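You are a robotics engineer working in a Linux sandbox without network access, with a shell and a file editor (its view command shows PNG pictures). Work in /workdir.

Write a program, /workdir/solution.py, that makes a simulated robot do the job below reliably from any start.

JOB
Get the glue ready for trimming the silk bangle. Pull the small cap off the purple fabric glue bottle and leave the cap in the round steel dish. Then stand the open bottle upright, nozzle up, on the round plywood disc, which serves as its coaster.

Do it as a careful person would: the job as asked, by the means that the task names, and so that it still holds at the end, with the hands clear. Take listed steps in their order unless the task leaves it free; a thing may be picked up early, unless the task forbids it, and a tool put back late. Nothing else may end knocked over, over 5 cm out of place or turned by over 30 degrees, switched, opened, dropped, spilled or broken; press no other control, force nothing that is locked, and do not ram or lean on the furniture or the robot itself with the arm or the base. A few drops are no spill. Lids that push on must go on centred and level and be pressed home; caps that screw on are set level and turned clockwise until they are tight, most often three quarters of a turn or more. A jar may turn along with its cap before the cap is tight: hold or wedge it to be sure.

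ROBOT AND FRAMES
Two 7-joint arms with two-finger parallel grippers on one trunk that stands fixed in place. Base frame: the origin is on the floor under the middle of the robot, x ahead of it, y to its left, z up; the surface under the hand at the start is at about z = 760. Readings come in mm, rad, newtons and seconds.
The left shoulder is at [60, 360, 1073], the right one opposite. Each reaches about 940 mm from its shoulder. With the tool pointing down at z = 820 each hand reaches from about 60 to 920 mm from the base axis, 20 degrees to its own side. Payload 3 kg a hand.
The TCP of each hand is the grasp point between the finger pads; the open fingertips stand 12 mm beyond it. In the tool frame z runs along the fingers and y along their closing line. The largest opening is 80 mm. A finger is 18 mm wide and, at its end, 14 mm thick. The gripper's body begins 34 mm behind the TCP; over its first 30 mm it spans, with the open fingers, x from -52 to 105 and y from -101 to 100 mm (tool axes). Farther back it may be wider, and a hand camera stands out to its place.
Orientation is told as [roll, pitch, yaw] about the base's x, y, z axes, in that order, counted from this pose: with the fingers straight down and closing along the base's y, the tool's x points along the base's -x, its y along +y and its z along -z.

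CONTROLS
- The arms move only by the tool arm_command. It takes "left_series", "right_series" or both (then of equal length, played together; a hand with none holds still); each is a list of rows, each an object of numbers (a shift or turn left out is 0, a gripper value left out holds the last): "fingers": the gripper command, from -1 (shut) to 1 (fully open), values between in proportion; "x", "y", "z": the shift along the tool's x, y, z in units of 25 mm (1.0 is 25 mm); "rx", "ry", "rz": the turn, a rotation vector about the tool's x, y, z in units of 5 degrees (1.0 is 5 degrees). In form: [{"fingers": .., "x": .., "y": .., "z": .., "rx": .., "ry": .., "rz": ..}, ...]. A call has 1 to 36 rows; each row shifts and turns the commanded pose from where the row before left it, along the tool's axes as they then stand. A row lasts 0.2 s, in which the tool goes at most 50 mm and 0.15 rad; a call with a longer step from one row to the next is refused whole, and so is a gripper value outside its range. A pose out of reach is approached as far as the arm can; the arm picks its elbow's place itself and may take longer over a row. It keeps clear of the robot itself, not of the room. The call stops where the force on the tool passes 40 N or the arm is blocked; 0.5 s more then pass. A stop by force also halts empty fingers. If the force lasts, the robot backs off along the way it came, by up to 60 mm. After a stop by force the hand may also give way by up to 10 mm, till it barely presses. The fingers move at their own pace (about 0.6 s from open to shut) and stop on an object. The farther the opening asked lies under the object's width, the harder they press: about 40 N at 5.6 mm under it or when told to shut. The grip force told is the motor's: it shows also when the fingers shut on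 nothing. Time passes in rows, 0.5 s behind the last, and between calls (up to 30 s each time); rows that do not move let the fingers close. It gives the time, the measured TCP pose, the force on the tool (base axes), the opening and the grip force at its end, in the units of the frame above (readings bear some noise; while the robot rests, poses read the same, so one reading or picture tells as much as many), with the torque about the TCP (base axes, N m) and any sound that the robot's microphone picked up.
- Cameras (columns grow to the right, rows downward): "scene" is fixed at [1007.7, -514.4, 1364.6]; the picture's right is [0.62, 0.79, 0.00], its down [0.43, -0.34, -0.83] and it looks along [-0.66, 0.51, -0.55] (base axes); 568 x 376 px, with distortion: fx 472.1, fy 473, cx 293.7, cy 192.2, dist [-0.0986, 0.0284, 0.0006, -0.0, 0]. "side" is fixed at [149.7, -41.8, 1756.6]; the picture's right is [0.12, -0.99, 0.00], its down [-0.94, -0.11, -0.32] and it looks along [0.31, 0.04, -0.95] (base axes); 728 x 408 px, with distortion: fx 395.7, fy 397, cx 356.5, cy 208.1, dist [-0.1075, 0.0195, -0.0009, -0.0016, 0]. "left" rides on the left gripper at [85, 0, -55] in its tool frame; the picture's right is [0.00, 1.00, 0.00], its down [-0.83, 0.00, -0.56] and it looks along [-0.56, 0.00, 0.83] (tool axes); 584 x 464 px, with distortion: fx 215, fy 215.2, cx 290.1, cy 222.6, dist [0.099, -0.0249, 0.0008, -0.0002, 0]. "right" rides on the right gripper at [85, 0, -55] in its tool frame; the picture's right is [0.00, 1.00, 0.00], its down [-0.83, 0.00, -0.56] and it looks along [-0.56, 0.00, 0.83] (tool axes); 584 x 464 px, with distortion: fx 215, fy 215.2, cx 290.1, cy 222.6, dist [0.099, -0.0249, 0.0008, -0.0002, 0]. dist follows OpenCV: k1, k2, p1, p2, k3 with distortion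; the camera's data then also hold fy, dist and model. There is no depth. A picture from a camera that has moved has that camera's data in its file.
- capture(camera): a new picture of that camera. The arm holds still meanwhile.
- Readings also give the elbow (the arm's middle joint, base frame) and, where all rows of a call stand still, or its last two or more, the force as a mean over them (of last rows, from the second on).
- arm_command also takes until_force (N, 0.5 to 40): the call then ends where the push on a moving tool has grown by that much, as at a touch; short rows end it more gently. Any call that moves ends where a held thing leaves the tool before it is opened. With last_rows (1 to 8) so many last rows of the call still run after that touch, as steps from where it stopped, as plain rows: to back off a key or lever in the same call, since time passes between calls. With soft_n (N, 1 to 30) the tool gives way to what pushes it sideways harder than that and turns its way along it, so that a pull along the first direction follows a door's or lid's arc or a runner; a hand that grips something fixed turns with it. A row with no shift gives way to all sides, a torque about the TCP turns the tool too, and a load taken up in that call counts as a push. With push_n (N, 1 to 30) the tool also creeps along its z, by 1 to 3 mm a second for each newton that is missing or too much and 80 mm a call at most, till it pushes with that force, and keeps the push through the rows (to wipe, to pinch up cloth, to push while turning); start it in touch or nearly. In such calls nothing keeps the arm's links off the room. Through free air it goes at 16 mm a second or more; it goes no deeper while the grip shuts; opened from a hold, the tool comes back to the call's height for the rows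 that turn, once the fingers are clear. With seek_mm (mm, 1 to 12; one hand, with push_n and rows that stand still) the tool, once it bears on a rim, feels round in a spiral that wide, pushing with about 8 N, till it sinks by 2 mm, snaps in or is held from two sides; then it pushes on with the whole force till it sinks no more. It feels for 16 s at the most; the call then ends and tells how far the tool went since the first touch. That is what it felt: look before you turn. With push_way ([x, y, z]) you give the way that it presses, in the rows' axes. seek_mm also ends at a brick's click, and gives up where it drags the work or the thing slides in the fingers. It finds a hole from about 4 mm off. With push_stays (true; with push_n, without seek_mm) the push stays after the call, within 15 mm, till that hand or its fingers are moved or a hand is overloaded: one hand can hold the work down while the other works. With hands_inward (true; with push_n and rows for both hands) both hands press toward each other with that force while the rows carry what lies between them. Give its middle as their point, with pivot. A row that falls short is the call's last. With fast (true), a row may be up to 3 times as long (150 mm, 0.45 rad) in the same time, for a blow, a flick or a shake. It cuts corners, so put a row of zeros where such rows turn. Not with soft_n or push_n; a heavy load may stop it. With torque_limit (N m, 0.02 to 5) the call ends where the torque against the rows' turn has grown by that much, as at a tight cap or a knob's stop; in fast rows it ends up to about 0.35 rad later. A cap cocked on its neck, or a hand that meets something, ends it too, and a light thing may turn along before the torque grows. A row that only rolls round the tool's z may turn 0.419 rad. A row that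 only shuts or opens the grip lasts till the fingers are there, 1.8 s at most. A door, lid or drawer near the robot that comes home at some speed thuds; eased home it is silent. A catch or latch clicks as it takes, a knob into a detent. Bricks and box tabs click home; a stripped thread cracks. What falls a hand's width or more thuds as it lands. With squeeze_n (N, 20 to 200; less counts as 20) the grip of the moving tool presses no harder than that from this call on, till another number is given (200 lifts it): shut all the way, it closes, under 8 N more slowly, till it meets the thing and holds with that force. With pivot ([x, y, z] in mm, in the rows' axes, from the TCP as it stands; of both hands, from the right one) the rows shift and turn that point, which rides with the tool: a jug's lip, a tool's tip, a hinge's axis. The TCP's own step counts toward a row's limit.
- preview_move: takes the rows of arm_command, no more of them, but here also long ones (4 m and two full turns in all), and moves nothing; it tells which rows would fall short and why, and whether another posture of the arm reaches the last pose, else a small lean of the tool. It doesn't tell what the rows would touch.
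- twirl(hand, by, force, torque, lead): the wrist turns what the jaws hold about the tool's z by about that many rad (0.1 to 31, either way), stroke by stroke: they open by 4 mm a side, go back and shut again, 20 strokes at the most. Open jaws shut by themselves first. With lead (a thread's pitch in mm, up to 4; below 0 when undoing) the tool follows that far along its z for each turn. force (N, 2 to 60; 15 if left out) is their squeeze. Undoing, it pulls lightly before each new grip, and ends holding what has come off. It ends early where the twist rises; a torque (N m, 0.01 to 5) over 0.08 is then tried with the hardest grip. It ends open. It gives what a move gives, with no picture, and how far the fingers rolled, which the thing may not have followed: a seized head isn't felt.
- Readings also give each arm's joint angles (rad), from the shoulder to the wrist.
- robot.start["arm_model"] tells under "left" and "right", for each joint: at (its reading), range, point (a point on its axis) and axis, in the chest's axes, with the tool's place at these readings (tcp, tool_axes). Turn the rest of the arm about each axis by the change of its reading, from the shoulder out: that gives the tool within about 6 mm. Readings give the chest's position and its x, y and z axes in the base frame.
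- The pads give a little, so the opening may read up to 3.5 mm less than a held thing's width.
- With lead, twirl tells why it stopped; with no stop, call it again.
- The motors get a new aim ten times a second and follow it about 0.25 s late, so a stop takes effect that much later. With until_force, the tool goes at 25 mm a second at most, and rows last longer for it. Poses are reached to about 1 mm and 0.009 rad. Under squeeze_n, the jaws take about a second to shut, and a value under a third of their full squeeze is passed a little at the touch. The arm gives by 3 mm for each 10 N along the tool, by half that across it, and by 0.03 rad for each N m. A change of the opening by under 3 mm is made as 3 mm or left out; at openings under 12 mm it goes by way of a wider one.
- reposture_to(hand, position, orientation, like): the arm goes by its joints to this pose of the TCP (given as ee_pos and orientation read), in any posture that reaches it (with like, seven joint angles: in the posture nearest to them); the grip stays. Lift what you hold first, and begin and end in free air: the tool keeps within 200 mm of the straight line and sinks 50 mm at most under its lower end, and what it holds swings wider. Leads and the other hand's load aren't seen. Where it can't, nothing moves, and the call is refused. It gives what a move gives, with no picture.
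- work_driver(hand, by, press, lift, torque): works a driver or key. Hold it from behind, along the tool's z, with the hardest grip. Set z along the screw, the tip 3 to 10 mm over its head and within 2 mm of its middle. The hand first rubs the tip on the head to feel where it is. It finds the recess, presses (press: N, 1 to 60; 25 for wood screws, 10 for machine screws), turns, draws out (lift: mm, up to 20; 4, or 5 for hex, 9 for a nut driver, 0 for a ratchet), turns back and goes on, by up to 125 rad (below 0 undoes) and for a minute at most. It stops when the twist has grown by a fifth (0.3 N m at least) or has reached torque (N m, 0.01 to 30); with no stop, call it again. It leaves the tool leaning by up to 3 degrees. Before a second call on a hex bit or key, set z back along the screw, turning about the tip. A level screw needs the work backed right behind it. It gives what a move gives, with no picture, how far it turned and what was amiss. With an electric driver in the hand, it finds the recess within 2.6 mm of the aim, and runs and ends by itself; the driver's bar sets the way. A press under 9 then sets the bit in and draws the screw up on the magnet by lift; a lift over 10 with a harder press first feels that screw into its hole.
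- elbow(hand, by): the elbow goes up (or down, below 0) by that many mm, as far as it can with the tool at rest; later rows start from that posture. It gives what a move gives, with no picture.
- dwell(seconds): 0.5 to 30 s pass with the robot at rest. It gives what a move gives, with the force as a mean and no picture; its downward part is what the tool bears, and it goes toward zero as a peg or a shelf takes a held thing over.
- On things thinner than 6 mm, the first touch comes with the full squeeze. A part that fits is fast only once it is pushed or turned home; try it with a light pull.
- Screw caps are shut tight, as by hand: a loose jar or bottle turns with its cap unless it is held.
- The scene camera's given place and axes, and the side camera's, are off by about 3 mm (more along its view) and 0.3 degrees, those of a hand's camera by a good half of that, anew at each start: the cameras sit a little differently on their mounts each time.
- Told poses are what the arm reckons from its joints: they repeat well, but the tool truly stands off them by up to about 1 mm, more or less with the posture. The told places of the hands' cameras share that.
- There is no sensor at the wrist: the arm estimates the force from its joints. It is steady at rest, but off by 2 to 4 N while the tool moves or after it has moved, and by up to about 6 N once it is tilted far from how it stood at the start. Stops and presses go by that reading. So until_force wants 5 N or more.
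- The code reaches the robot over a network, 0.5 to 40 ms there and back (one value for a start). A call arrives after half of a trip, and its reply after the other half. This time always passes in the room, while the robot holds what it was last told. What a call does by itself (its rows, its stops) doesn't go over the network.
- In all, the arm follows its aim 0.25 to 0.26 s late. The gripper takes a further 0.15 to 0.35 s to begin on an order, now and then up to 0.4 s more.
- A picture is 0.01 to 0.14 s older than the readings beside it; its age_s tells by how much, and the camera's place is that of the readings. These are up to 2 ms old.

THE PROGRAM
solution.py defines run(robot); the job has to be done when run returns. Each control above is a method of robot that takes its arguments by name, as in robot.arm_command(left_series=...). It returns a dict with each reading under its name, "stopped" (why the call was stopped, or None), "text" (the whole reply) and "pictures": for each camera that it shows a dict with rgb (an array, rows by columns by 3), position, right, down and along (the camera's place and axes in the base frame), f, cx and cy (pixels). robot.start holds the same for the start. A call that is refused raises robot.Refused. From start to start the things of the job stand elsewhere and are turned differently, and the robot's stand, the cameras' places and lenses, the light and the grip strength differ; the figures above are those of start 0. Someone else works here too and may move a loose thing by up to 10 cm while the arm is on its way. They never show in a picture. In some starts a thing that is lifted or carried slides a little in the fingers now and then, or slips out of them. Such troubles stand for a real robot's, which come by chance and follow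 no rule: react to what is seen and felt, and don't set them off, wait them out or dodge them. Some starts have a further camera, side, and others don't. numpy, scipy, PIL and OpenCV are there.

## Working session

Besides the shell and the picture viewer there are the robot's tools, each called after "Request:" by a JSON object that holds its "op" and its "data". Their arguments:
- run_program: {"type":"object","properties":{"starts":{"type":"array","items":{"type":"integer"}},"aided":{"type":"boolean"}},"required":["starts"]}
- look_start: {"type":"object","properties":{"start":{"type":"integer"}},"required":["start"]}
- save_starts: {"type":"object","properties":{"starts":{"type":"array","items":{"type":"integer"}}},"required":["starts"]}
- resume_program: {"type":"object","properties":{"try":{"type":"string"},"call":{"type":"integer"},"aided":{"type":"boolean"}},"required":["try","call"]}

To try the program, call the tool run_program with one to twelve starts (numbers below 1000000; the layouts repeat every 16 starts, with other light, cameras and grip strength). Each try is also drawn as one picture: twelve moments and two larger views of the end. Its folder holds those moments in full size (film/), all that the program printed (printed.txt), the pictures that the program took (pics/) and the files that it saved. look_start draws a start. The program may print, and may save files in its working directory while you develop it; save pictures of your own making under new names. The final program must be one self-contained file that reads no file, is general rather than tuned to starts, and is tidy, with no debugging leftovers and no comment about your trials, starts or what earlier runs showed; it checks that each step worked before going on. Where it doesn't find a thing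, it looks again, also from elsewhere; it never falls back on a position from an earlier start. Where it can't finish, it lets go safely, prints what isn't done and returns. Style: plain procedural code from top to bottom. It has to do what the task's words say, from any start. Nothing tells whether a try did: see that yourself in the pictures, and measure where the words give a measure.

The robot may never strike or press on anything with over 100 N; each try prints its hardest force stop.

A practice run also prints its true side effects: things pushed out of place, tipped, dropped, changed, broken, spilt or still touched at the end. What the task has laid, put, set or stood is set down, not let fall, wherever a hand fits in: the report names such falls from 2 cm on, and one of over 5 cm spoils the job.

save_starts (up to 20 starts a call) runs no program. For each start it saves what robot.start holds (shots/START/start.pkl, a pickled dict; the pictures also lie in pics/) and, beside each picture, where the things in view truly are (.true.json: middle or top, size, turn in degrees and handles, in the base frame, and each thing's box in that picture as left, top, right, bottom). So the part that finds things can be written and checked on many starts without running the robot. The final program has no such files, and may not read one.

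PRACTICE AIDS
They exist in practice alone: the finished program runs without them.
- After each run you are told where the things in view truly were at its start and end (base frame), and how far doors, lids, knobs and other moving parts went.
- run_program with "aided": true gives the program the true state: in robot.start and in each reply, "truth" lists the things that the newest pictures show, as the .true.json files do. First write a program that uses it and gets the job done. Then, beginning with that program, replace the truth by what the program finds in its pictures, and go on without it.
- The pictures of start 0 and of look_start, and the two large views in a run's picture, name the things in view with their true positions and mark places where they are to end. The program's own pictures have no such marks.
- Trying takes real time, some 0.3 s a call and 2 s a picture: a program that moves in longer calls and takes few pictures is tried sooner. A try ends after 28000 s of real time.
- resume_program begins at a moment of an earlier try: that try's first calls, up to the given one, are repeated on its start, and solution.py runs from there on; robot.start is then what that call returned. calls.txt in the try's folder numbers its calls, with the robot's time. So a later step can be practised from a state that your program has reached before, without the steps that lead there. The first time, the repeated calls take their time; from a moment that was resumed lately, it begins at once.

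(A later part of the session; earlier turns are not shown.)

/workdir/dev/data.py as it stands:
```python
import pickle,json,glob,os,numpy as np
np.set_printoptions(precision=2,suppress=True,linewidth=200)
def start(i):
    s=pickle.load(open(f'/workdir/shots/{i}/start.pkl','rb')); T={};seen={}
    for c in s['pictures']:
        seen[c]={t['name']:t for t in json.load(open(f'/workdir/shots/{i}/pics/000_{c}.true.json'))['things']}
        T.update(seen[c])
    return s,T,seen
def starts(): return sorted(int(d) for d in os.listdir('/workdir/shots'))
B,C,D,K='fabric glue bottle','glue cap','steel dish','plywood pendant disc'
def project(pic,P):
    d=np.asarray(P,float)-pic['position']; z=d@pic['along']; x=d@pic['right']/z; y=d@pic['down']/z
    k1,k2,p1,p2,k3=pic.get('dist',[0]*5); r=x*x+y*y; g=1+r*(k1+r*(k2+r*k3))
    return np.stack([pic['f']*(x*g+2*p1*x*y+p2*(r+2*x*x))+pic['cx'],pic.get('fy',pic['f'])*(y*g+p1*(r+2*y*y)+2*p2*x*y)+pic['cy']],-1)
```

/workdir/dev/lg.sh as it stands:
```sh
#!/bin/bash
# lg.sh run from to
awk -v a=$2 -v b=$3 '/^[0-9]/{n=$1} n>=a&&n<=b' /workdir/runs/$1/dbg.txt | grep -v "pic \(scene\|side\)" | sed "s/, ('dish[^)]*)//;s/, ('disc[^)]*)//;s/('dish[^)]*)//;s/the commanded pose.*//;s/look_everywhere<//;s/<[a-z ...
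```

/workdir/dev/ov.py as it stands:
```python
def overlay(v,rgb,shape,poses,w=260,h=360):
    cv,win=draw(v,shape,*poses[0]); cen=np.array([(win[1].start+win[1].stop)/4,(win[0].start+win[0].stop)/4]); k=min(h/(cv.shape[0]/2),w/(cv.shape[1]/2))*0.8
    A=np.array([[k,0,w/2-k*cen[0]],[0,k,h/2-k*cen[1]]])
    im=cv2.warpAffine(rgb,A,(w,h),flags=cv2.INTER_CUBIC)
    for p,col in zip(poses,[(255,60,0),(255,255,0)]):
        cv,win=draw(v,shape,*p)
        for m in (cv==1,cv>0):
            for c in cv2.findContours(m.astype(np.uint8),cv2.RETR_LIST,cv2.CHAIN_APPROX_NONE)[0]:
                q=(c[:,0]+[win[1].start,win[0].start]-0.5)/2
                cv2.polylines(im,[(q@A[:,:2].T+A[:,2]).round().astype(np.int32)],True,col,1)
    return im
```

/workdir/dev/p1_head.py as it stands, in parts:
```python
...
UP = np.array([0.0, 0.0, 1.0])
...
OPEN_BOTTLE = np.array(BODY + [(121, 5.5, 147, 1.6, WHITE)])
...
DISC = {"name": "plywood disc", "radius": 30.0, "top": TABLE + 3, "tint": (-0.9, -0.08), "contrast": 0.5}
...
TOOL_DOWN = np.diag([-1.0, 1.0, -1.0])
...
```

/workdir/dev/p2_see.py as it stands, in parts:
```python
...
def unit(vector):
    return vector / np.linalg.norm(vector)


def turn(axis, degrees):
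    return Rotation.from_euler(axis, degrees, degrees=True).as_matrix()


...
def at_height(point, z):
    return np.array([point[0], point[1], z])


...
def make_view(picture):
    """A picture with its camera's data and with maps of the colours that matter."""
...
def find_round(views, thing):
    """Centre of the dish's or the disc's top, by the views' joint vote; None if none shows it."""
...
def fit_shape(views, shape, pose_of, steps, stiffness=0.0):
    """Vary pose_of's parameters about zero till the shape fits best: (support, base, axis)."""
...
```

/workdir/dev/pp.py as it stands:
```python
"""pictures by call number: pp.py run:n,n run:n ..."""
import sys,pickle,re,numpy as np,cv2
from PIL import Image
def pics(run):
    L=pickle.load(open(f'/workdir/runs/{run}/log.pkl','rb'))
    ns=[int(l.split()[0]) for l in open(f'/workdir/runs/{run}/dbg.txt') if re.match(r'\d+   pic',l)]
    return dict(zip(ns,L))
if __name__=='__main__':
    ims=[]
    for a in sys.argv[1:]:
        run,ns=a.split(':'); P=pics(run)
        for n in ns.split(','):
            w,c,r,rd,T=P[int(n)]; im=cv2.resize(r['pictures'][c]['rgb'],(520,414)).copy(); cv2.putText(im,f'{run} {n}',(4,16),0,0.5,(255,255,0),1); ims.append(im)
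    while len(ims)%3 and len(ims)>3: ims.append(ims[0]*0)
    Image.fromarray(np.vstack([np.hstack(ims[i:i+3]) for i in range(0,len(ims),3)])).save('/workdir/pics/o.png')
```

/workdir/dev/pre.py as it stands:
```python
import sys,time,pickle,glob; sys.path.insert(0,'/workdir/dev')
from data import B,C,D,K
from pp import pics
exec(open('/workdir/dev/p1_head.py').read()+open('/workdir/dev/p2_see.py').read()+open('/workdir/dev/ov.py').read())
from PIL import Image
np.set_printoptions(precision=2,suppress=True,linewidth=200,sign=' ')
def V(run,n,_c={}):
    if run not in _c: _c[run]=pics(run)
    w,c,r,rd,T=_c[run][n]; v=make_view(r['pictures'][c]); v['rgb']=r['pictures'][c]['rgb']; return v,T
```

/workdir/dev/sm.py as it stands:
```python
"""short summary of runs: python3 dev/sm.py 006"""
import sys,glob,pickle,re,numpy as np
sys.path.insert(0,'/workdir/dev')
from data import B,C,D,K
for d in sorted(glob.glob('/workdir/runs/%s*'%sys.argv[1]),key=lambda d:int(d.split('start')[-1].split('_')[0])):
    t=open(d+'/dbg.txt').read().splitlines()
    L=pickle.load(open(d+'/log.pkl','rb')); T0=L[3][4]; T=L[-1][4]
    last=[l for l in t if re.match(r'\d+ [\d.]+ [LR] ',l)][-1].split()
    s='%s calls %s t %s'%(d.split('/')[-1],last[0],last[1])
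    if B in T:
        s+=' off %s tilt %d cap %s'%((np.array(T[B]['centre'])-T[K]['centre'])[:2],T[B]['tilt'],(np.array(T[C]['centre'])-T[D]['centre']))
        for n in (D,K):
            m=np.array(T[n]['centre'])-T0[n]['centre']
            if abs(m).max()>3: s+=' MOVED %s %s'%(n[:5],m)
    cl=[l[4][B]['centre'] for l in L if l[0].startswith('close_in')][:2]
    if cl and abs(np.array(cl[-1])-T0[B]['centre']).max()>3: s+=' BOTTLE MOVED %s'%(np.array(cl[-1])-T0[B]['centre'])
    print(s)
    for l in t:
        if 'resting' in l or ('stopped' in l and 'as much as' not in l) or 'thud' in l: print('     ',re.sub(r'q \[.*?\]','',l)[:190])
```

Request:
{"op": "run_program", "data": {"starts": [17,37,41,42,44,47,48,50], "aided": true}}

```text
start 17: the program ran to its end; ended at 196 s after 147 calls; force stops 0; side effects: none; picture: runs/012_start17/film.png
truly, at the start (base frame, mm): fabric glue bottle middle [682.0, 53.0, 779.0], turned 94.0 degrees; steel dish middle [428.0, -33.0, 776.0], turned 27.0 degrees; plywood pendant disc middle [633.0, 124.0, 761.0], turned -91.0 degrees; tweezer leg middle [673.0, -150.0, 764.0], turned to -0.0 degrees (shut 0.0, open 5.0); tweezers middle [685.0, -144.0, 764.0], turned -2.0 degrees; round stone middle [671.0, -230.0, 765.0], turned 35.0 degrees; white stone strip middle [690.0, -230.0, 765.0], turned 59.0 degrees; round stone middle [677.0, -243.0, 765.0], turned -14.0 degrees; oval stone middle [706.0, -230.0, 765.0], turned -57.0 degrees; red stone strip middle [722.0, -228.0, 765.0], turned -81.0 degrees; round stone middle [682.0, -259.0, 765.0], turned 57.0 degrees; oval stone middle [704.0, -250.0, 765.0], turned 33.0 degrees; round stone middle [717.0, -258.0, 765.0], turned -21.0 degrees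; oval stone middle [670.0, -279.0, 765.0], turned -11.0 degrees; stone tray middle [685.0, -275.0, 767.0], turned -90.0 degrees; round stone middle [697.0, -278.0, 765.0], turned 70.0 degrees
truly, at the end (base frame, mm): fabric glue bottle middle [635.0, 122.0, 836.0], turned -29.0 degrees; steel dish middle [428.0, -33.0, 776.0], turned 27.0 degrees; plywood pendant disc middle [633.0, 124.0, 761.0], turned -91.0 degrees; plastic bangle middle [735.0, -4.0, 766.0], turned -90.0 degrees; tweezers middle [685.0, -144.0, 764.0], turned -2.0 degrees; pearl bead chain middle [679.0, 174.0, 761.0]; silk thread spool middle [803.0, 30.0, 774.0], turned 166.0 degrees; tweezer leg middle [673.0, -150.0, 764.0], turned to -0.0 degrees (shut 0.0, open 5.0); gold ball chain middle [723.0, 151.0, 761.0]; silver thread end middle [792.0, 103.0, 760.0]; peacock silk bangle middle [751.0, 192.0, 766.0], turned -90.0 degrees; silk thread spool middle [840.0, 51.0, 774.0], turned 165.0 degrees; glue cap middle [422.0, -34.0, 772.0], turned -89.0 degrees; silk strand middle [636.0, 501.0, 761.0]; silk strand middle [700.0, 479.0, 761.0]; stone tray middle [685.0, -275.0, 767.0], turned -90.0 degrees
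truly, parts that move: tweezer leg turns from 0 (shut) to 5 (open) degrees: -0 at the start, -0 to -0 on the way, -0 at the end
Trying again: the bottle slipped out of the right hand
Trying again: the bottle slipped out of the right hand
Trying again: the bottle slipped out of the right hand
The job is done.

start 37: the program ran to its end; ended at 96 s after 75 calls; force stops 0; side effects: none; picture: runs/012_start37/film.png
truly, at the start (base frame, mm): fabric glue bottle middle [632.0, 53.0, 779.0], turned 94.0 degrees; steel dish middle [363.0, 293.0, 776.0], turned -10.0 degrees; plywood pendant disc middle [478.0, -63.0, 761.0], turned 120.0 degrees; tweezers middle [635.0, -144.0, 764.0], turned -2.0 degrees; tweezer leg middle [623.0, -150.0, 764.0], turned to -0.0 degrees (shut 0.0, open 5.0); round stone middle [621.0, -230.0, 765.0], turned 35.0 degrees; pearl bead chain middle [629.0, 174.0, 761.0]; round stone middle [627.0, -243.0, 765.0], turned -14.0 degrees; white stone strip middle [640.0, -230.0, 765.0], turned 59.0 degrees; round stone middle [632.0, -259.0, 765.0], turned 57.0 degrees; oval stone middle [656.0, -230.0, 765.0], turned -57.0 degrees; oval stone middle [620.0, -279.0, 765.0], turned -11.0 degrees; glue cap middle [569.0, 49.0, 779.0], turned 94.0 degrees; oval stone middle [605.0, -293.0, 765.0], turned -83.0 degrees; oval stone middle [654.0, -250.0, 765.0], turned 33.0 degrees; red stone strip middle [672.0, -228.0, 765.0], turned -81.0 degrees
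truly, at the end (base frame, mm): fabric glue bottle middle [479.0, -67.0, 836.0], turned -15.0 degrees; steel dish middle [363.0, 293.0, 776.0], turned -10.0 degrees; plywood pendant disc middle [478.0, -63.0, 761.0], turned 120.0 degrees; tweezer leg middle [623.0, -150.0, 764.0], turned to -0.0 degrees (shut 0.0, open 5.0); tweezers middle [635.0, -144.0, 764.0], turned -2.0 degrees; round stone middle [621.0, -230.0, 765.0], turned 35.0 degrees; round stone middle [627.0, -243.0, 765.0], turned -14.0 degrees; white stone strip middle [640.0, -230.0, 765.0], turned 59.0 degrees; oval stone middle [605.0, -293.0, 765.0], turned -83.0 degrees; round stone middle [632.0, -259.0, 765.0], turned 57.0 degrees; oval stone middle [620.0, -279.0, 765.0], turned -11.0 degrees; oval stone middle [656.0, -230.0, 765.0], turned -57.0 degrees; stone tray middle [635.0, -275.0, 767.0], turned -90.0 degrees; oval stone middle [654.0, -250.0, 765.0], turned 33.0 degrees; oval stone middle [636.0, -287.0, 765.0], turned -80.0 degrees; blue stone strip middle [622.0, -309.0, 765.0], turned -8.0 degrees
truly, parts that move: tweezer leg turns from 0 (shut) to 5 (open) degrees: -0 at the start, -0 to -0 on the way, -0 at the end
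The job is done.

start 41: the program ran to its end; ended at 176 s after 131 calls; force stops 0; side effects: none; picture: runs/012_start41/film.png
truly, at the start (base frame, mm): fabric glue bottle middle [682.0, 3.0, 779.0], turned 94.0 degrees; steel dish middle [488.0, 305.0, 776.0], turned -21.0 degrees; plywood pendant disc middle [492.0, -122.0, 761.0], turned 134.0 degrees; pearl bead chain middle [679.0, 124.0, 761.0]; tweezer leg middle [673.0, -199.0, 764.0], turned to -0.0 degrees (shut 0.0, open 5.0); tweezers middle [685.0, -194.0, 764.0], turned -2.0 degrees; round stone middle [671.0, -280.0, 765.0], turned 35.0 degrees; peacock silk bangle middle [751.0, 142.0, 766.0], turned -90.0 degrees; round stone middle [677.0, -293.0, 765.0], turned -14.0 degrees; oval stone middle [656.0, -343.0, 765.0], turned -83.0 degrees; oval stone middle [670.0, -329.0, 765.0], turned -11.0 degrees; round stone middle [683.0, -309.0, 765.0], turned 57.0 degrees; gold ball chain middle [723.0, 101.0, 761.0]; stone tray middle [685.0, -325.0, 767.0], turned -90.0 degrees; oval stone middle [706.0, -280.0, 765.0], turned -57.0 degrees; oval stone middle [704.0, -300.0, 765.0], turned 33.0 degrees
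truly, at the end (base frame, mm): fabric glue bottle middle [494.0, -124.0, 836.0], turned -30.0 degrees; steel dish middle [488.0, 305.0, 776.0], turned -21.0 degrees; plywood pendant disc middle [492.0, -122.0, 761.0], turned 134.0 degrees; tweezer leg middle [673.0, -199.0, 764.0], turned to -0.0 degrees (shut 0.0, open 5.0); tweezers middle [685.0, -194.0, 764.0], turned -2.0 degrees; stone tray middle [685.0, -325.0, 767.0], turned -90.0 degrees; pearl bead chain middle [679.0, 124.0, 761.0]; glue cap middle [488.0, 306.0, 782.0], turned -22.0 degrees; gold ball chain middle [723.0, 101.0, 761.0]; plastic bangle middle [736.0, -54.0, 766.0], turned -90.0 degrees; peacock silk bangle middle [751.0, 142.0, 766.0], turned -90.0 degrees; silk thread spool middle [803.0, -20.0, 774.0], turned 166.0 degrees; cotton swab middle [790.0, -445.0, 762.0], turned 4.0 degrees
truly, parts that move: tweezer leg turns from 0 (shut) to 5 (open) degrees: -0 at the start, -0 to -0 on the way, -0 at the end
Trying again: the bottle slipped out of the right hand
Trying again: the bottle slipped out of the right hand
Trying again: the cap slipped out of the left hand
The job is done.

start 42: the program ran to its end; ended at 95 s after 73 calls; force stops 0; side effects: none; picture: runs/012_start42/film.png
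truly, at the start (base frame, mm): fabric glue bottle middle [632.0, 53.0, 779.0], turned 94.0 degrees; steel dish middle [482.0, 287.0, 776.0], turned -57.0 degrees; plywood pendant disc middle [351.0, -258.0, 761.0], turned -24.0 degrees; pearl bead chain middle [629.0, 174.0, 761.0]; glue cap middle [569.0, 49.0, 779.0], turned 94.0 degrees; gold ball chain middle [673.0, 151.0, 761.0]; oval stone middle [605.0, -293.0, 765.0], turned -83.0 degrees; peacock silk bangle middle [701.0, 192.0, 766.0], turned -90.0 degrees; oval stone middle [620.0, -279.0, 765.0], turned -11.0 degrees; round stone middle [621.0, -230.0, 765.0], turned 35.0 degrees; round stone middle [627.0, -243.0, 765.0], turned -14.0 degrees; round stone middle [632.0, -259.0, 765.0], turned 57.0 degrees; stone tray middle [635.0, -275.0, 767.0], turned -90.0 degrees; oval stone middle [636.0, -287.0, 765.0], turned -80.0 degrees; white stone strip middle [640.0, -230.0, 765.0], turned 59.0 degrees; round stone middle [647.0, -278.0, 765.0], turned 70.0 degrees
truly, at the end (base frame, mm): fabric glue bottle middle [350.0, -260.0, 836.0], turned -16.0 degrees; steel dish middle [482.0, 287.0, 776.0], turned -57.0 degrees; plywood pendant disc middle [351.0, -258.0, 761.0], turned -24.0 degrees; oval stone middle [605.0, -293.0, 765.0], turned -83.0 degrees; blue stone strip middle [622.0, -309.0, 765.0], turned -8.0 degrees; oval stone middle [620.0, -279.0, 765.0], turned -11.0 degrees; oval stone middle [636.0, -287.0, 765.0], turned -80.0 degrees; stone tray middle [635.0, -275.0, 767.0], turned -90.0 degrees; round stone middle [632.0, -259.0, 765.0], turned 57.0 degrees; round stone middle [627.0, -243.0, 765.0], turned -14.0 degrees; round stone middle [621.0, -230.0, 765.0], turned 35.0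 degrees; round stone middle [647.0, -278.0, 765.0], turned 70.0 degrees; white stone strip middle [640.0, -230.0, 765.0], turned 59.0 degrees; oval stone middle [654.0, -250.0, 765.0], turned 33.0 degrees; tweezers middle [635.0, -144.0, 764.0], turned -2.0 degrees; tweezer leg middle [623.0, -150.0, 764.0], turned to -0.0 degrees (shut 0.0, open 5.0)
truly, parts that move: tweezer leg turns from 0 (shut) to 5 (open) degrees: -0 at the start, -0 to -0 on the way, -0 at the end
The job is done.

start 44: the program ran to its end; ended at 160 s after 114 calls; force stops 0; side effects: none; picture: runs/012_start44/film.png
truly, at the start (base frame, mm): fabric glue bottle middle [682.0, 103.0, 779.0], turned 94.0 degrees; steel dish middle [415.0, 406.0, 776.0], turned 147.0 degrees; plywood pendant disc middle [394.0, 12.0, 761.0], turned 37.0 degrees; tweezer leg middle [673.0, -99.0, 764.0], turned to -0.0 degrees (shut 0.0, open 5.0); tweezers middle [685.0, -94.0, 764.0], turned -2.0 degrees; round stone middle [671.0, -180.0, 765.0], turned 35.0 degrees; round stone middle [677.0, -193.0, 765.0], turned -14.0 degrees; glue cap middle [619.0, 99.0, 779.0], turned 94.0 degrees; white stone strip middle [690.0, -180.0, 765.0], turned 59.0 degrees; pearl bead chain middle [679.0, 224.0, 761.0]; round stone middle [683.0, -209.0, 765.0], turned 57.0 degrees; oval stone middle [656.0, -243.0, 765.0], turned -83.0 degrees; oval stone middle [670.0, -229.0, 765.0], turned -11.0 degrees; oval stone middle [706.0, -180.0, 765.0], turned -57.0 degrees; oval stone middle [704.0, -200.0, 765.0], turned 33.0 degrees; stone tray middle [685.0, -225.0, 767.0], turned -90.0 degrees
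truly, at the end (base frame, mm): fabric glue bottle middle [395.0, 14.0, 836.0], turned -15.0 degrees; steel dish middle [415.0, 406.0, 776.0], turned 147.0 degrees; plywood pendant disc middle [394.0, 12.0, 761.0], turned 37.0 degrees; glue cap middle [416.0, 404.0, 772.0], turned 88.0 degrees; tweezer leg middle [673.0, -99.0, 764.0], turned to -0.0 degrees (shut 0.0, open 5.0); tweezers middle [685.0, -94.0, 764.0], turned -2.0 degrees; round stone middle [671.0, -180.0, 765.0], turned 35.0 degrees; oval stone middle [656.0, -243.0, 765.0], turned -83.0 degrees; round stone middle [677.0, -193.0, 765.0], turned -14.0 degrees; oval stone middle [670.0, -229.0, 765.0], turned -11.0 degrees; round stone middle [683.0, -209.0, 765.0], turned 57.0 degrees; stone tray middle [685.0, -225.0, 767.0], turned -90.0 degrees; oval stone middle [706.0, -180.0, 765.0], turned -57.0 degrees; oval stone middle [686.0, -237.0, 765.0], turned -80.0 degrees; oval stone middle [704.0, -200.0, 765.0], turned 33.0 degrees; round stone middle [697.0, -228.0, 765.0], turned 70.0 degrees
truly, parts that move: tweezer leg turns from 0 (shut) to 5 (open) degrees: -0 at the start, -0 to -0 on the way, -0 at the end
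Trying again: the bottle slipped out of the right hand
Trying again: the cap slipped out of the left hand
The job is done.

start 47: the program ran to its end; ended at 108 s after 82 calls; force stops 0; side effects: none; picture: runs/012_start47/film.png
truly, at the start (base frame, mm): fabric glue bottle middle [632.0, 53.0, 779.0], turned 94.0 degrees; steel dish middle [463.0, 374.0, 776.0], turned 159.0 degrees; plywood pendant disc middle [445.0, 40.0, 761.0], turned -1.0 degrees; tweezer leg middle [623.0, -150.0, 764.0], turned to -0.0 degrees (shut 0.0, open 5.0); tweezers middle [635.0, -144.0, 764.0], turned -2.0 degrees; round stone middle [621.0, -230.0, 765.0], turned 35.0 degrees; pearl bead chain middle [629.0, 174.0, 761.0]; white stone strip middle [640.0, -230.0, 765.0], turned 59.0 degrees; peacock silk bangle middle [701.0, 192.0, 766.0], turned -90.0 degrees; round stone middle [627.0, -243.0, 765.0], turned -14.0 degrees; oval stone middle [656.0, -230.0, 765.0], turned -57.0 degrees; round stone middle [632.0, -259.0, 765.0], turned 57.0 degrees; oval stone middle [654.0, -250.0, 765.0], turned 33.0 degrees; round stone middle [667.0, -258.0, 765.0], turned -21.0 degrees; oval stone middle [620.0, -279.0, 765.0], turned -11.0 degrees; stone tray middle [635.0, -275.0, 767.0], turned -90.0 degrees
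truly, at the end (base frame, mm): fabric glue bottle middle [447.0, 41.0, 836.0], turned -15.0 degrees; steel dish middle [463.0, 374.0, 776.0], turned 159.0 degrees; plywood pendant disc middle [445.0, 40.0, 761.0], turned -1.0 degrees; glue cap middle [458.0, 370.0, 772.0], turned -87.0 degrees; tweezers middle [635.0, -144.0, 764.0], turned -2.0 degrees; tweezer leg middle [623.0, -150.0, 764.0], turned to -0.0 degrees (shut 0.0, open 5.0); round stone middle [621.0, -230.0, 765.0], turned 35.0 degrees; round stone middle [627.0, -243.0, 765.0], turned -14.0 degrees; pearl bead chain middle [629.0, 174.0, 761.0]; plastic bangle middle [685.0, -4.0, 766.0], turned -90.0 degrees; round stone middle [632.0, -259.0, 765.0], turned 57.0 degrees; oval stone middle [656.0, -230.0, 765.0], turned -57.0 degrees; oval stone middle [620.0, -279.0, 765.0], turned -11.0 degrees; oval stone middle [654.0, -250.0, 765.0], turned 33.0 degrees; stone tray middle [635.0, -275.0, 767.0], turned -90.0 degrees; gold chain offcut middle [663.0, 202.0, 761.0], turned -90.0 degrees
truly, parts that move: tweezer leg turns from 0 (shut) to 5 (open) degrees: -0 at the start, -0 to -0 on the way, -0 at the end
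The job is done.

start 48: the program ran to its end; ended at 132 s after 99 calls; force stops 0; side effects: none; picture: runs/012_start48/film.png
truly, at the start (base frame, mm): fabric glue bottle middle [682.0, 53.0, 779.0], turned 94.0 degrees; steel dish middle [454.0, 283.0, 776.0], turned 175.0 degrees; plywood pendant disc middle [384.0, -287.0, 761.0], turned 149.0 degrees; oval stone middle [655.0, -293.0, 765.0], turned -83.0 degrees; oval stone middle [670.0, -279.0, 765.0], turned -11.0 degrees; round stone middle [671.0, -230.0, 765.0], turned 35.0 degrees; round stone middle [677.0, -243.0, 765.0], turned -14.0 degrees; round stone middle [682.0, -259.0, 765.0], turned 57.0 degrees; oval stone middle [686.0, -287.0, 765.0], turned -80.0 degrees; stone tray middle [685.0, -275.0, 767.0], turned -90.0 degrees; white stone strip middle [690.0, -230.0, 765.0], turned 59.0 degrees; round stone middle [697.0, -278.0, 765.0], turned 70.0 degrees; pearl bead chain middle [679.0, 174.0, 761.0]; oval stone middle [704.0, -250.0, 765.0], turned 33.0 degrees; oval stone middle [706.0, -230.0, 765.0], turned -57.0 degrees; round stone middle [717.0, -258.0, 765.0], turned -21.0 degrees
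truly, at the end (base frame, mm): fabric glue bottle middle [385.0, -288.0, 836.0], turned -15.0 degrees; steel dish middle [454.0, 283.0, 776.0], turned 175.0 degrees; plywood pendant disc middle [384.0, -287.0, 761.0], turned 149.0 degrees; oval stone middle [655.0, -293.0, 765.0], turned -83.0 degrees; blue stone strip middle [672.0, -309.0, 765.0], turned -8.0 degrees; oval stone middle [670.0, -279.0, 765.0], turned -11.0 degrees; oval stone middle [686.0, -287.0, 765.0], turned -80.0 degrees; stone tray middle [685.0, -275.0, 767.0], turned -90.0 degrees; round stone middle [682.0, -259.0, 765.0], turned 57.0 degrees; round stone middle [677.0, -243.0, 765.0], turned -14.0 degrees; round stone middle [671.0, -230.0, 765.0], turned 35.0 degrees; round stone middle [697.0, -278.0, 765.0], turned 70.0 degrees; tweezers middle [685.0, -144.0, 764.0], turned -2.0 degrees; tweezer leg middle [673.0, -150.0, 764.0], turned to -0.0 degrees (shut 0.0, open 5.0); white stone strip middle [690.0, -230.0, 765.0], turned 59.0 degrees; oval stone middle [704.0, -250.0, 765.0], turned 33.0 degrees
truly, parts that move: tweezer leg turns from 0 (shut) to 5 (open) degrees: -0 at the start, -0 to -0 on the way, -0 at the end
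Trying again: the bottle slipped out of the right hand
The job is done.

start 50: the program ran to its end; ended at 174 s after 125 calls; force stops 0; side effects: none; picture: runs/012_start50/film.png
truly, at the start (base frame, mm): fabric glue bottle middle [682.0, 53.0, 779.0], turned 94.0 degrees; steel dish middle [578.0, 167.0, 776.0], turned 35.0 degrees; plywood pendant disc middle [614.0, -58.0, 761.0], turned -117.0 degrees; round stone middle [671.0, -230.0, 765.0], turned 35.0 degrees; white stone strip middle [690.0, -230.0, 765.0], turned 59.0 degrees; tweezer leg middle [673.0, -150.0, 764.0], turned to -0.0 degrees (shut 0.0, open 5.0); round stone middle [677.0, -243.0, 765.0], turned -14.0 degrees; tweezers middle [685.0, -144.0, 764.0], turned -2.0 degrees; oval stone middle [706.0, -230.0, 765.0], turned -57.0 degrees; round stone middle [682.0, -259.0, 765.0], turned 57.0 degrees; oval stone middle [704.0, -250.0, 765.0], turned 33.0 degrees; red stone strip middle [722.0, -228.0, 765.0], turned -81.0 degrees; oval stone middle [670.0, -279.0, 765.0], turned -11.0 degrees; round stone middle [717.0, -258.0, 765.0], turned -21.0 degrees; stone tray middle [685.0, -275.0, 767.0], turned -90.0 degrees; round stone middle [697.0, -278.0, 765.0], turned 70.0 degrees
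truly, at the end (base frame, mm): fabric glue bottle middle [613.0, -60.0, 836.0], turned -15.0 degrees; steel dish middle [578.0, 167.0, 776.0], turned 35.0 degrees; plywood pendant disc middle [614.0, -58.0, 761.0], turned -117.0 degrees; glue cap middle [577.0, 165.0, 782.0], turned -19.0 degrees; tweezer leg middle [673.0, -150.0, 764.0], turned to -0.0 degrees (shut 0.0, open 5.0); tweezers middle [685.0, -144.0, 764.0], turned -2.0 degrees; round stone middle [671.0, -230.0, 765.0], turned 35.0 degrees; round stone middle [677.0, -243.0, 765.0], turned -14.0 degrees; oval stone middle [706.0, -230.0, 765.0], turned -57.0 degrees; round stone middle [682.0, -259.0, 765.0], turned 57.0 degrees; oval stone middle [704.0, -250.0, 765.0], turned 33.0 degrees; oval stone middle [670.0, -279.0, 765.0], turned -11.0 degrees; oval stone middle [655.0, -293.0, 765.0], turned -83.0 degrees; stone tray middle [685.0, -275.0, 767.0], turned -90.0 degrees; round stone middle [717.0, -258.0, 765.0], turned -21.0 degrees; round stone middle [697.0, -278.0, 765.0], turned 70.0 degrees
truly, parts that move: tweezer leg turns from 0 (shut) to 5 (open) degrees: -0 at the start, -0 to -0 on the way, -0 at the end
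Trying again: the cap slipped out of the left hand
Trying again: the bottle slid in the fingers and is taken anew
The job is done.
```

```bash
cd /workdir; python3 dev/sm.py 012 | cut -c1-130; dev/lg.sh 012_start50 78 100 | sed 's/q \[[^]]*\]//'
```

```text
012_start17 calls 147 t 196.3 off [ 2. -2.] tilt 0 cap [-6. -1. -4.]
      22 25.9 R hold_bottle<pull_cap_off [570, -106, 829] [0, -12, 1] F [0, 1, -1] w 80.1 0.0  thud stopped in row 7 (right hand):
      41 50.0 R hold_bottle<pull_cap_off [598, -58, 829] [0, -12, 10] F [-1, 0, 0] w 80.1 0.0  thud stopped in row 7 (right hand):
      81 108.4 R carry<carry_over [531, -169, 891] [-1, 78, -90] F [-2, 0, -1] w 11.8 7.3   stopped in row 5 (right hand): the hel
          resting off [ 0.9 -1.2  0.1] [0.3 0.2]
012_start37 calls 75 t 95.6 off [ 1. -4.] tilt 0 cap [-2. -3. -4.]
          resting off [ 0.7 -2.5  0.5] [1.3 0.8]
012_start41 calls 131 t 175.7 off [ 2. -2.] tilt 0 cap [0. 1. 6.]
      21 23.9 R hold_bottle<pull_cap_off [677, 1, 829] [0, -12, 4] F [0, 0, -1] w 79.9 28.1   stopped in row 8 (right hand): the h
      40 49.1 R hold_bottle<pull_cap_off [672, -4, 820] [0, -12, 3] F [0, 0, 0] w 79.9 28.1   stopped in row 5 (right hand): the h
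      78 106.5 L pull_cap_off [541, 106, 875] [-1, 65, 89] F [1, 2, 2] w 0.0 38.1  thud stopped in row 5 (left hand): the held thi
          resting off [ 1.8 -2.6  0.6] [1.  1.3]
012_start42 calls 73 t 95.3 off [-1. -2.] tilt 0 cap [ 0. -3. -4.]
          resting off [-0.8 -1.3  0.7] [1.5 1.7]
012_start44 calls 114 t 159.8 off [1. 2.] tilt 0 cap [ 1. -2. -4.]
      23 27.9 R carry<hold_bottle [545, 0, 853] [0, 24, -36] F [0, 1, 0] w 80.0 22.3   stopped in row 9 (right hand): the held thi
      63 87.8 L locate_dish<set_cap_down [487, 243, 829] [0, 36, 50] F [0, -1, -2] w 0.0 38.1   stopped in row 9 (left hand): the 
          resting off [0.8 2.3 0.2] [ 0.3 -0.4]
012_start47 calls 82 t 108.2 off [2. 1.] tilt 0 cap [-5. -4. -4.]
          resting off [-4.7 14.9  1.8] [ 0.8 -5.4]
          resting off [ 0.  -5.5  1.3] [ 1.5 -3.8]
          resting off [1.4 0.9 1.1] [ 0.5 -3.4]
012_start48 calls 99 t 131.5 off [ 1. -1.] tilt 0 cap [-6. -1. -4.]
      24 28.1 R carry<hold_bottle [530, 0, 840] [1, 4, -16] F [-1, 0, 0] w 80.0 11.5  thud stopped in row 4 (right hand): the held
          resting off [-0.4 -3.9  0.8] [1.  2.1]
          resting off [1.6 0.7 0.5] [0.3 1.5]
012_start50 calls 125 t 174.4 off [-1. -2.] tilt 0 cap [-1. -2.  6.]
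      40 56.5 L pull_cap_off [469, 10, 834] [0, 65, 90] F [0, -2, 2] w 0.0 37.9   stopped in row 9 (left hand): the held thing lef
          resting off [-1.8 -1.1  1. ] [0.8 3. ]
78 112.7 L travel [565, 46, 924] [0, -30, -65] F [0, -2, 0] w 80.0 37.9   
79   pic left bring_bottle_over_disc [('ttle', [616, -60, 873], 0), (' cap', [577, 165, 782], 0)]
80   pic right bring_bottle_over_disc [('ttle', [616, -60, 873], 0), (' cap', [577, 165, 782], 0)]
    hold h=93.3 slant=14.3 err [-1.4  2.1 -2.1] tilt 2.9/0
81 114.5 L rise [565, 47, 1010] [0, -30, -65] F [1, -2, 0] w 80.0 37.9   
82 117.8 L travel [449, 350, 1040] [0, 0, 0] F [-1, -1, 0] w 80.0 37.9   
83 119.9 R carry [521, -176, 904] [1, 76, -90] F [-1, 1, 0] w 80.0 37.9   
84 121.9 R carry [522, -177, 864] [-1, 76, -90] F [0, -2, 1] w 80.0 37.9   
85 124.6 R carry [523, -176, 851] [-1, 76, -90] F [-1, -3, 2] w 80.0 37.9   stopped in row 11 (right hand): the force on the tool changed by as much as was asked; 
86 125.9 R open_to [523, -176, 851] [-1, 76, -90] F [-1, -3, 2] w 80.0 69.9   
87 127.4 R back_off [523, -225, 864] [-1, 76, -90] F [-1, -1, 1] w 80.0 69.9   
88 128.9 R release_bottle [522, -274, 916] [-1, 76, -90] F [-2, 2, 1] w 80.0 69.9   
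89 dwell
90 132.9 R back_off [523, -351, 936] [-1, 76, -90] F [0, 1, 1] w 80.0 69.9   
91 134.0 R open_to [523, -351, 936] [-1, 76, -90] F [0, 1, 1] w 80.0 79.8   
93   pic right search [('ttle', [523, -181, 833], 0)]
94   pic left search [('ttle', [523, -181, 833], 0)]
96 136.8 R rise [523, -351, 1010] [-1, 76, -90] F [-2, 2, 2] w 80.0 79.8   
97 138.2 R travel [521, -308, 1010] [0, 78, -90] F [-2, -2, 0] w 80.0 79.8   
98 140.1 R travel [522, -307, 867] [0, 78, -90] F [-4, -1, 0] w 80.0 79.8   
99   pic right close_in_on_bottle [('ttle', [523, -181, 833], 0)]
100 141.8 R close_in_on_bottle [520, -245, 854] [0, 78, -90] F [-1, 0, 2] w 80.0 79.8   
```

View /workdir/runs/012_start50/film.png

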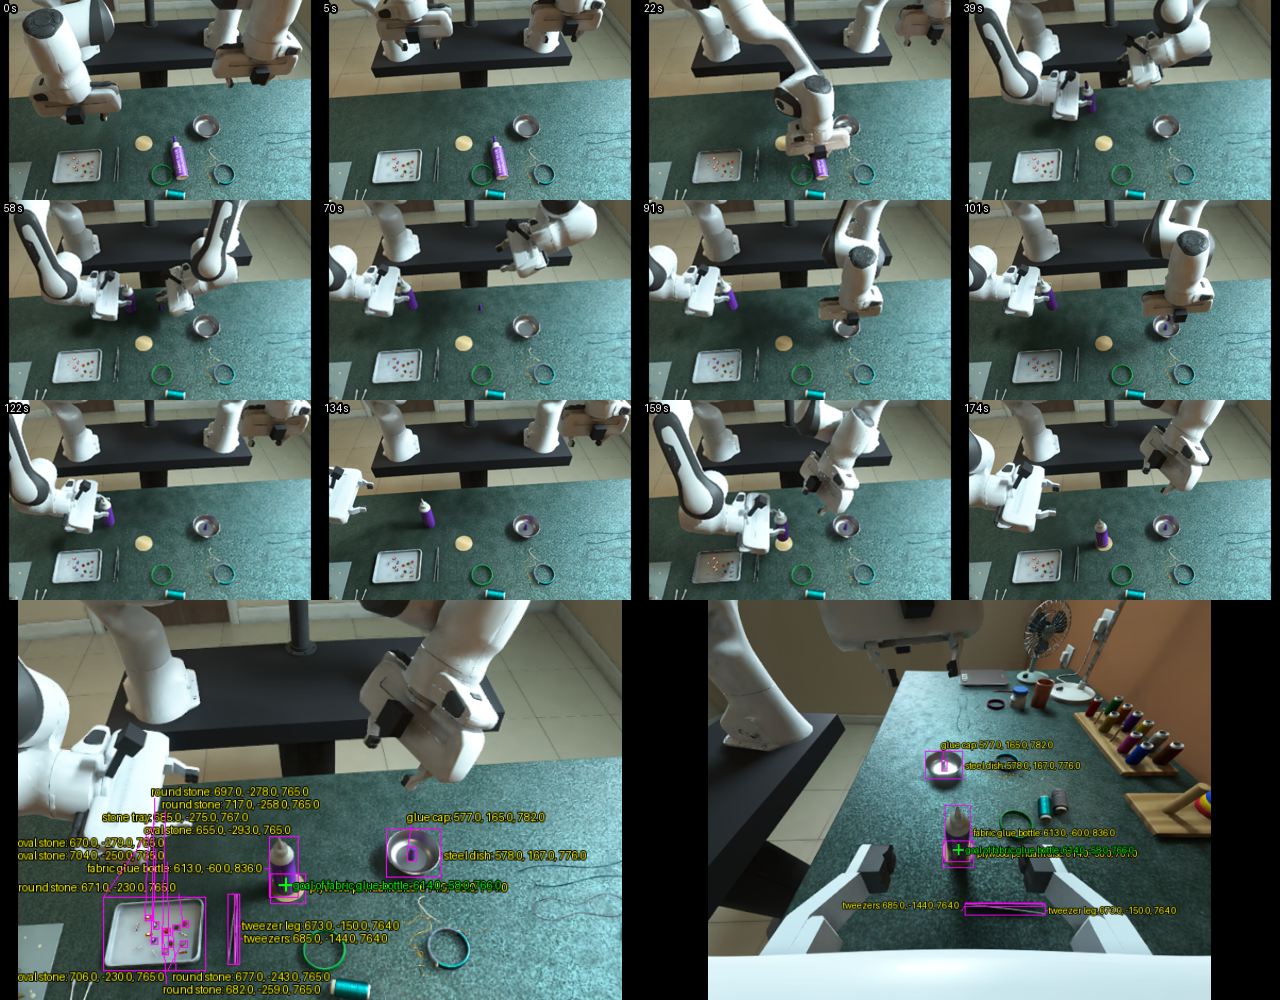

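```bash
cd /workdir; grep "hold h" runs/012_start47/dbg.txt | head -4; dev/lg.sh 012_start47 52 80 | sed "s/q \[[^]]*\]//;s/, (' cap[^)]*)//" | cut -c1-120; python3 dev/pp.py 012_start47:59,60,63
```

```text
    hold h=78.5 slant=12.0 err [-3.1  0.5  0. ] tilt 90.0/90
    hold h=78.3 slant=12.2 err [-0.4  1.1  2.7] tilt 0.8/1
    hold h=78.7 slant=11.2 err [-0.3  0.8  2. ] tilt 1.2/1
    hold h=78.7 slant=11.3 err [0.3 0.5 2. ] tilt 0.3/1
52   pic left search [('ttle', [551, -67, 842], 1)]
54 73.7 R carry [551, -68, 888] [0, 79, -90] F [-3, 0, 2] w 22.2 37.9   
55 75.8 R carry [443, 38, 889] [0, 79, -90] F [-3, 2, 2] w 22.2 37.9   
56 77.6 L open_to [499, 372, 892] [0, 0, 0] F [2, 0, -1] w 80.0 37.9   
57 79.3 L rise [500, 372, 1010] [0, 0, 0] F [1, -1, 1] w 80.0 37.9   
58 82.6 L travel [396, 144, 1010] [0, -30, -64] F [-1, 0, 2] w 80.0 37.9   
59 84.2 L travel [395, 144, 925] [0, -30, -65] F [0, -2, 1] w 80.0 37.9   
60   pic left bring_bottle_over_disc [('ttle', [444, 39, 881], 1)]
61   pic right bring_bottle_over_disc [('ttle', [444, 39, 881], 1)]
    hold h=81.4 slant=8.3 err [-1.5 -1.2 -0.7] tilt 3.3/1
62 86.0 R carry [441, 44, 860] [0, 82, -90] F [-3, 0, 2] w 80.0 37.9   
63   pic left bring_bottle_over_disc [('ttle', [441, 46, 852], 4)]
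64   pic right bring_bottle_over_disc [('ttle', [441, 46, 852], 4)]
    hold h=81.2 slant=7.9 err [-1.1 -0.7 -0.6] tilt 1.5/4
65 87.3 R carry [442, 43, 854] [0, 82, -90] F [-4, 0, 2] w 80.0 37.9   
66 89.7 R carry [442, 43, 845] [0, 82, -90] F [-4, 0, 4] w 80.0 37.9   stopped in row 9 (right hand): the force on the t
67   pic left centre_bottle_on_disc [('ttle', [443, 45, 837], 4)]
    resting off [-4.7 14.9  1.8] [ 0.8 -5.4]
68 91.3 R centre_bottle_on_disc [442, 43, 853] [0, 82, -90] F [-4, 0, 2] w 80.0 37.9   
69 92.7 R carry [446, 28, 854] [0, 82, -89] F [-4, 2, 3] w 80.0 37.9   
70 95.1 R carry [446, 27, 845] [1, 82, -89] F [-3, 0, 5] w 80.0 37.9   stopped in row 10 (right hand): the force on the 
71   pic left centre_bottle_on_disc [('ttle', [447, 29, 837], 4)]
    resting off [ 0.  -5.5  1.3] [ 1.5 -3.8]
72 96.7 R centre_bottle_on_disc [446, 27, 853] [1, 82, -89] F [-3, 1, 2] w 80.0 37.9   
73 97.9 R carry [447, 33, 854] [1, 82, -89] F [-3, 1, 2] w 80.0 37.9   
74 100.2 R carry [447, 34, 845] [0, 82, -89] F [-3, 1, 4] w 80.0 37.9   stopped in row 9 (right hand): the force on the 
75   pic left centre_bottle_on_disc [('ttle', [447, 36, 837], 4)]
    resting off [1.4 0.9 1.1] [ 0.5 -3.4]
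76 101.6 R open_to [447, 34, 845] [0, 82, -90] F [-3, 1, 4] w 80.0 69.9   
77 103.1 R back_off [446, -16, 852] [0, 82, -89] F [-2, 1, 4] w 80.0 69.9   
78 104.7 R release_bottle [446, -66, 899] [0, 82, -89] F [-2, 1, 3] w 80.0 69.9   
79   pic left stand_bottle_on_disc [('ttle', [447, 41, 836], 0)]
80   pic right stand_bottle_on_disc [('ttle', [447, 41, 836], 0)]Traceback (most recent call last):
  File "/workdir/dev/pp.py", line 13, in <module>
    w,c,r,rd,T=P[int(n)]; im=cv2.resize(r['pictures'][c]['rgb'],(520,414)).copy(); cv2.putText(im,f'{run} {n}',(4,16),0,0.5,(255,255,0),1); ims.append(im)
               ~^^^^^^^^
KeyError: 59
```

View /workdir/pics/o.png

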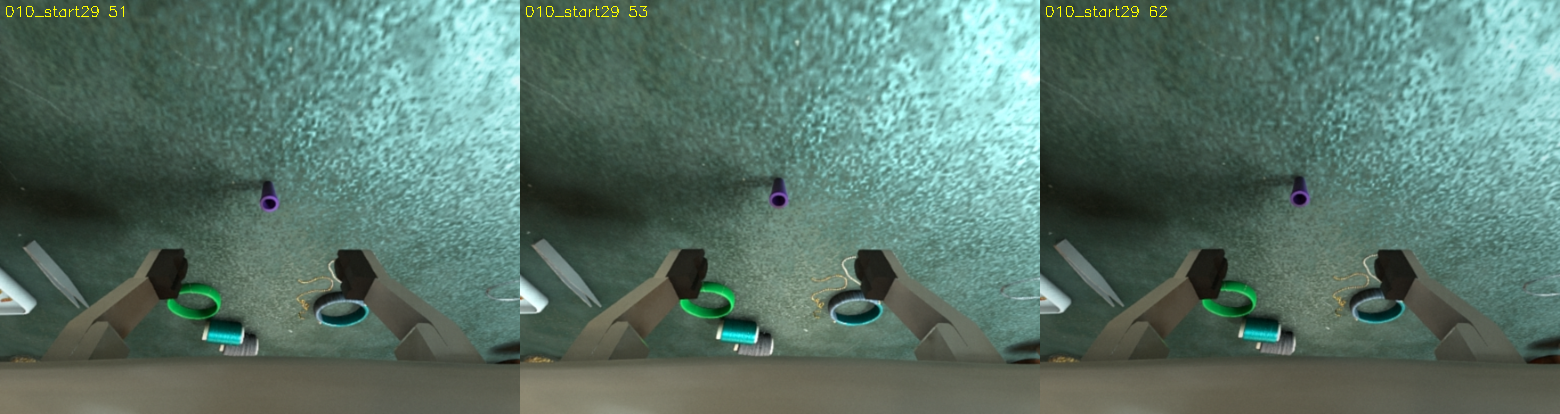

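```bash
cd /workdir; cat > dev/t10.py <<'E'
exec(open('/workdir/dev/pre.py').read())
import os
from multiprocessing import Pool
cv2.setNumThreads(1)
def fh(views, shape, base, axis, tcp, tool, st):
    reach = (tcp - base) @ axis
    gripped, closing = base + reach * axis, tool[:, 1]
    across = unit(np.cross(axis, closing))
    def pose_of(p):
        way = unit(axis + np.radians(p[2]) * across + np.radians(p[4]) * closing)
        return gripped + p[0] * axis + p[1] * across + p[3] * closing - reach * way, way
    return fit_shape(views, shape, pose_of, np.array([5, 4, 5, 2, 1.5]), stiffness=np.array(st))[1:]
def items():
  for d in sorted(glob.glob('/workdir/runs/0*')):
    run=os.path.basename(d)
    if not os.path.exists(d+'/log.pkl') or run<'007' or run[:3]=='009': continue
    P=pics(run)
    for n,(w,c,r,rd,T) in P.items():
        if c=='left' and w.startswith('bring_bottle') and n+1 in P and T[B]['tilt']<=1:
            yield run,n,r['pictures'][c],P[n+1][2]['pictures']['right'],rd,T; break
VAR=[((0,1),[8,8,8,30,150]),((0,1),[8,8,400,30,150]),((0,1),[8,8,1500,30,150]),((0,),[8,8,8,30,150]),((0,),[8,100,100,30,150]),((0,),[8,200,300,30,150]),((1,),[8,8,8,30,150]),((1,),[8,8,400,30,150])]
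def job(it):
    run,n,pl,pr,rd,T=it; vs=[make_view(pl),make_view(pr)]
    P=np.array(rd['right_ee_pos']);R=Rotation.from_euler('xyz',rd['right_orientation']).as_matrix()@TOOL_DOWN
    tb=np.array(T[B]['centre'],float); disc=find_round(vs[:1],DISC); de=np.zeros(3) if disc is None else disc-at_height(T[K]['centre'],763)
    out=[]
    for sel,st in VAR:
        o=[]
        for dh,dt in ((0,0),(14,0),(0,7)):
            ax=turn('x',dt)@UP; base=tb-73*UP+dh*UP; g=base+79*UP; base=g-79*ax
            b,a=fh([vs[k] for k in sel],OPEN_BOTTLE,base,ax,P,R,st); e=b-(tb-73*UP)
            o+= [np.degrees(a[1]),e[1]-de[1],e[2]]
        out.append(o)
    return out
if __name__=='__main__':
    its=list(items())
    with Pool(4) as Pl: R=np.array(Pl.map(job,its,2))
    print(len(R),'cols: tilt, y err rel disc, z err  x (nominal, slid 14, swung 7)')
    for k,v in enumerate(VAR): print(v,'\n  mean',R[:,k].mean(0),'\n  rms ',np.sqrt((R[:,k]**2).mean(0)),'\n  max ',abs(R[:,k]).max(0))
E
time python3 dev/t10.py
```

```text
29 cols: tilt, y err rel disc, z err  x (nominal, slid 14, swung 7)
((0, 1), [8, 8, 8, 30, 150]) 
  mean [-0.96 -0.14 -1.41 -0.84 -0.42 -1.41 -1.04 -0.08 -1.39] 
  rms  [ 1.98  3.3   1.85  2.24  3.77  1.86  2.05  3.28  1.86] 
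  max  [ 3.74  8.86  4.37  4.84  9.61  4.05  3.64  8.63  4.31]
((0, 1), [8, 8, 400, 30, 150]) 
  mean [-0.85 -0.4  -1.42 -0.8  -0.3  -1.39 -2.69  2.77 -1.18] 
  rms  [ 1.54  2.8   1.87  1.58  2.63  1.84  2.88  3.65  1.67] 
  max  [ 2.74  8.57  4.04  2.57  7.67  4.25  4.59  8.1   4.73]
((0, 1), [8, 8, 1500, 30, 150]) 
  mean [-0.43 -1.04 -1.47 -0.47 -0.99 -1.42 -5.1   6.76  0.13] 
  rms  [ 0.9   2.51  1.88  0.93  2.56  1.85  5.12  7.12  1.27] 
  max  [  1.54   7.86   4.38   1.6    8.77   4.22   5.67  11.51   3.36]
((0,), [8, 8, 8, 30, 150]) 
  mean [-0.16  1.85 -0.71  0.15  1.98 -0.49 -0.65  1.79 -0.96] 
  rms  [ 0.77  2.84  1.67  0.98  2.89  1.75  1.27  2.83  1.86] 
  max  [ 1.83  6.71  3.85  2.32  6.46  3.99  3.92  6.65  4.02]
((0,), [8, 100, 100, 30, 150]) 
  mean [-1.12  1.25 -1.3  -0.91  1.13 -1.22 -2.59  1.91 -1.7 ] 
  rms  [ 1.37  2.42  1.98  1.19  2.3   1.96  2.74  2.81  2.26] 
  max  [ 2.66  5.88  4.4   2.66  5.58  4.47  4.63  6.58  4.58]
((0,), [8, 200, 300, 30, 150]) 
  mean [-1.09  0.79 -1.43 -0.96  0.67 -1.38 -3.87  2.78 -1.91] 
  rms  [ 1.27  2.21  2.09  1.16  2.13  2.05  3.95  3.4   2.44] 
  max  [ 2.49  5.3   4.53  2.5   5.34  4.44  5.57  7.14  4.97]
((1,), [8, 8, 8, 30, 150]) 
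  mean [ 1.02 -3.44 -1.68  1.5  -4.36 -1.62 -2.31  1.91 -0.4 ] 
  rms  [ 3.69  6.85  2.94  3.54  7.02  2.64  2.64  3.93  1.5 ] 
  max  [ 11.21  17.87   7.93  10.68  22.51   6.09   5.18   7.71   4.32]
((1,), [8, 8, 400, 30, 150]) 
  mean [-0.66 -0.8  -1.11 -0.65 -0.85 -1.   -5.19  6.66  1.18] 
  rms  [ 0.97  2.91  1.86  0.94  2.76  1.8   5.36  7.38  1.89] 
  max  [  1.92   8.31   4.38   2.     8.29   4.07   8.98  14.01   3.74]
real	0m47.130s
user	1m29.815s
sys	0m1.302s
```

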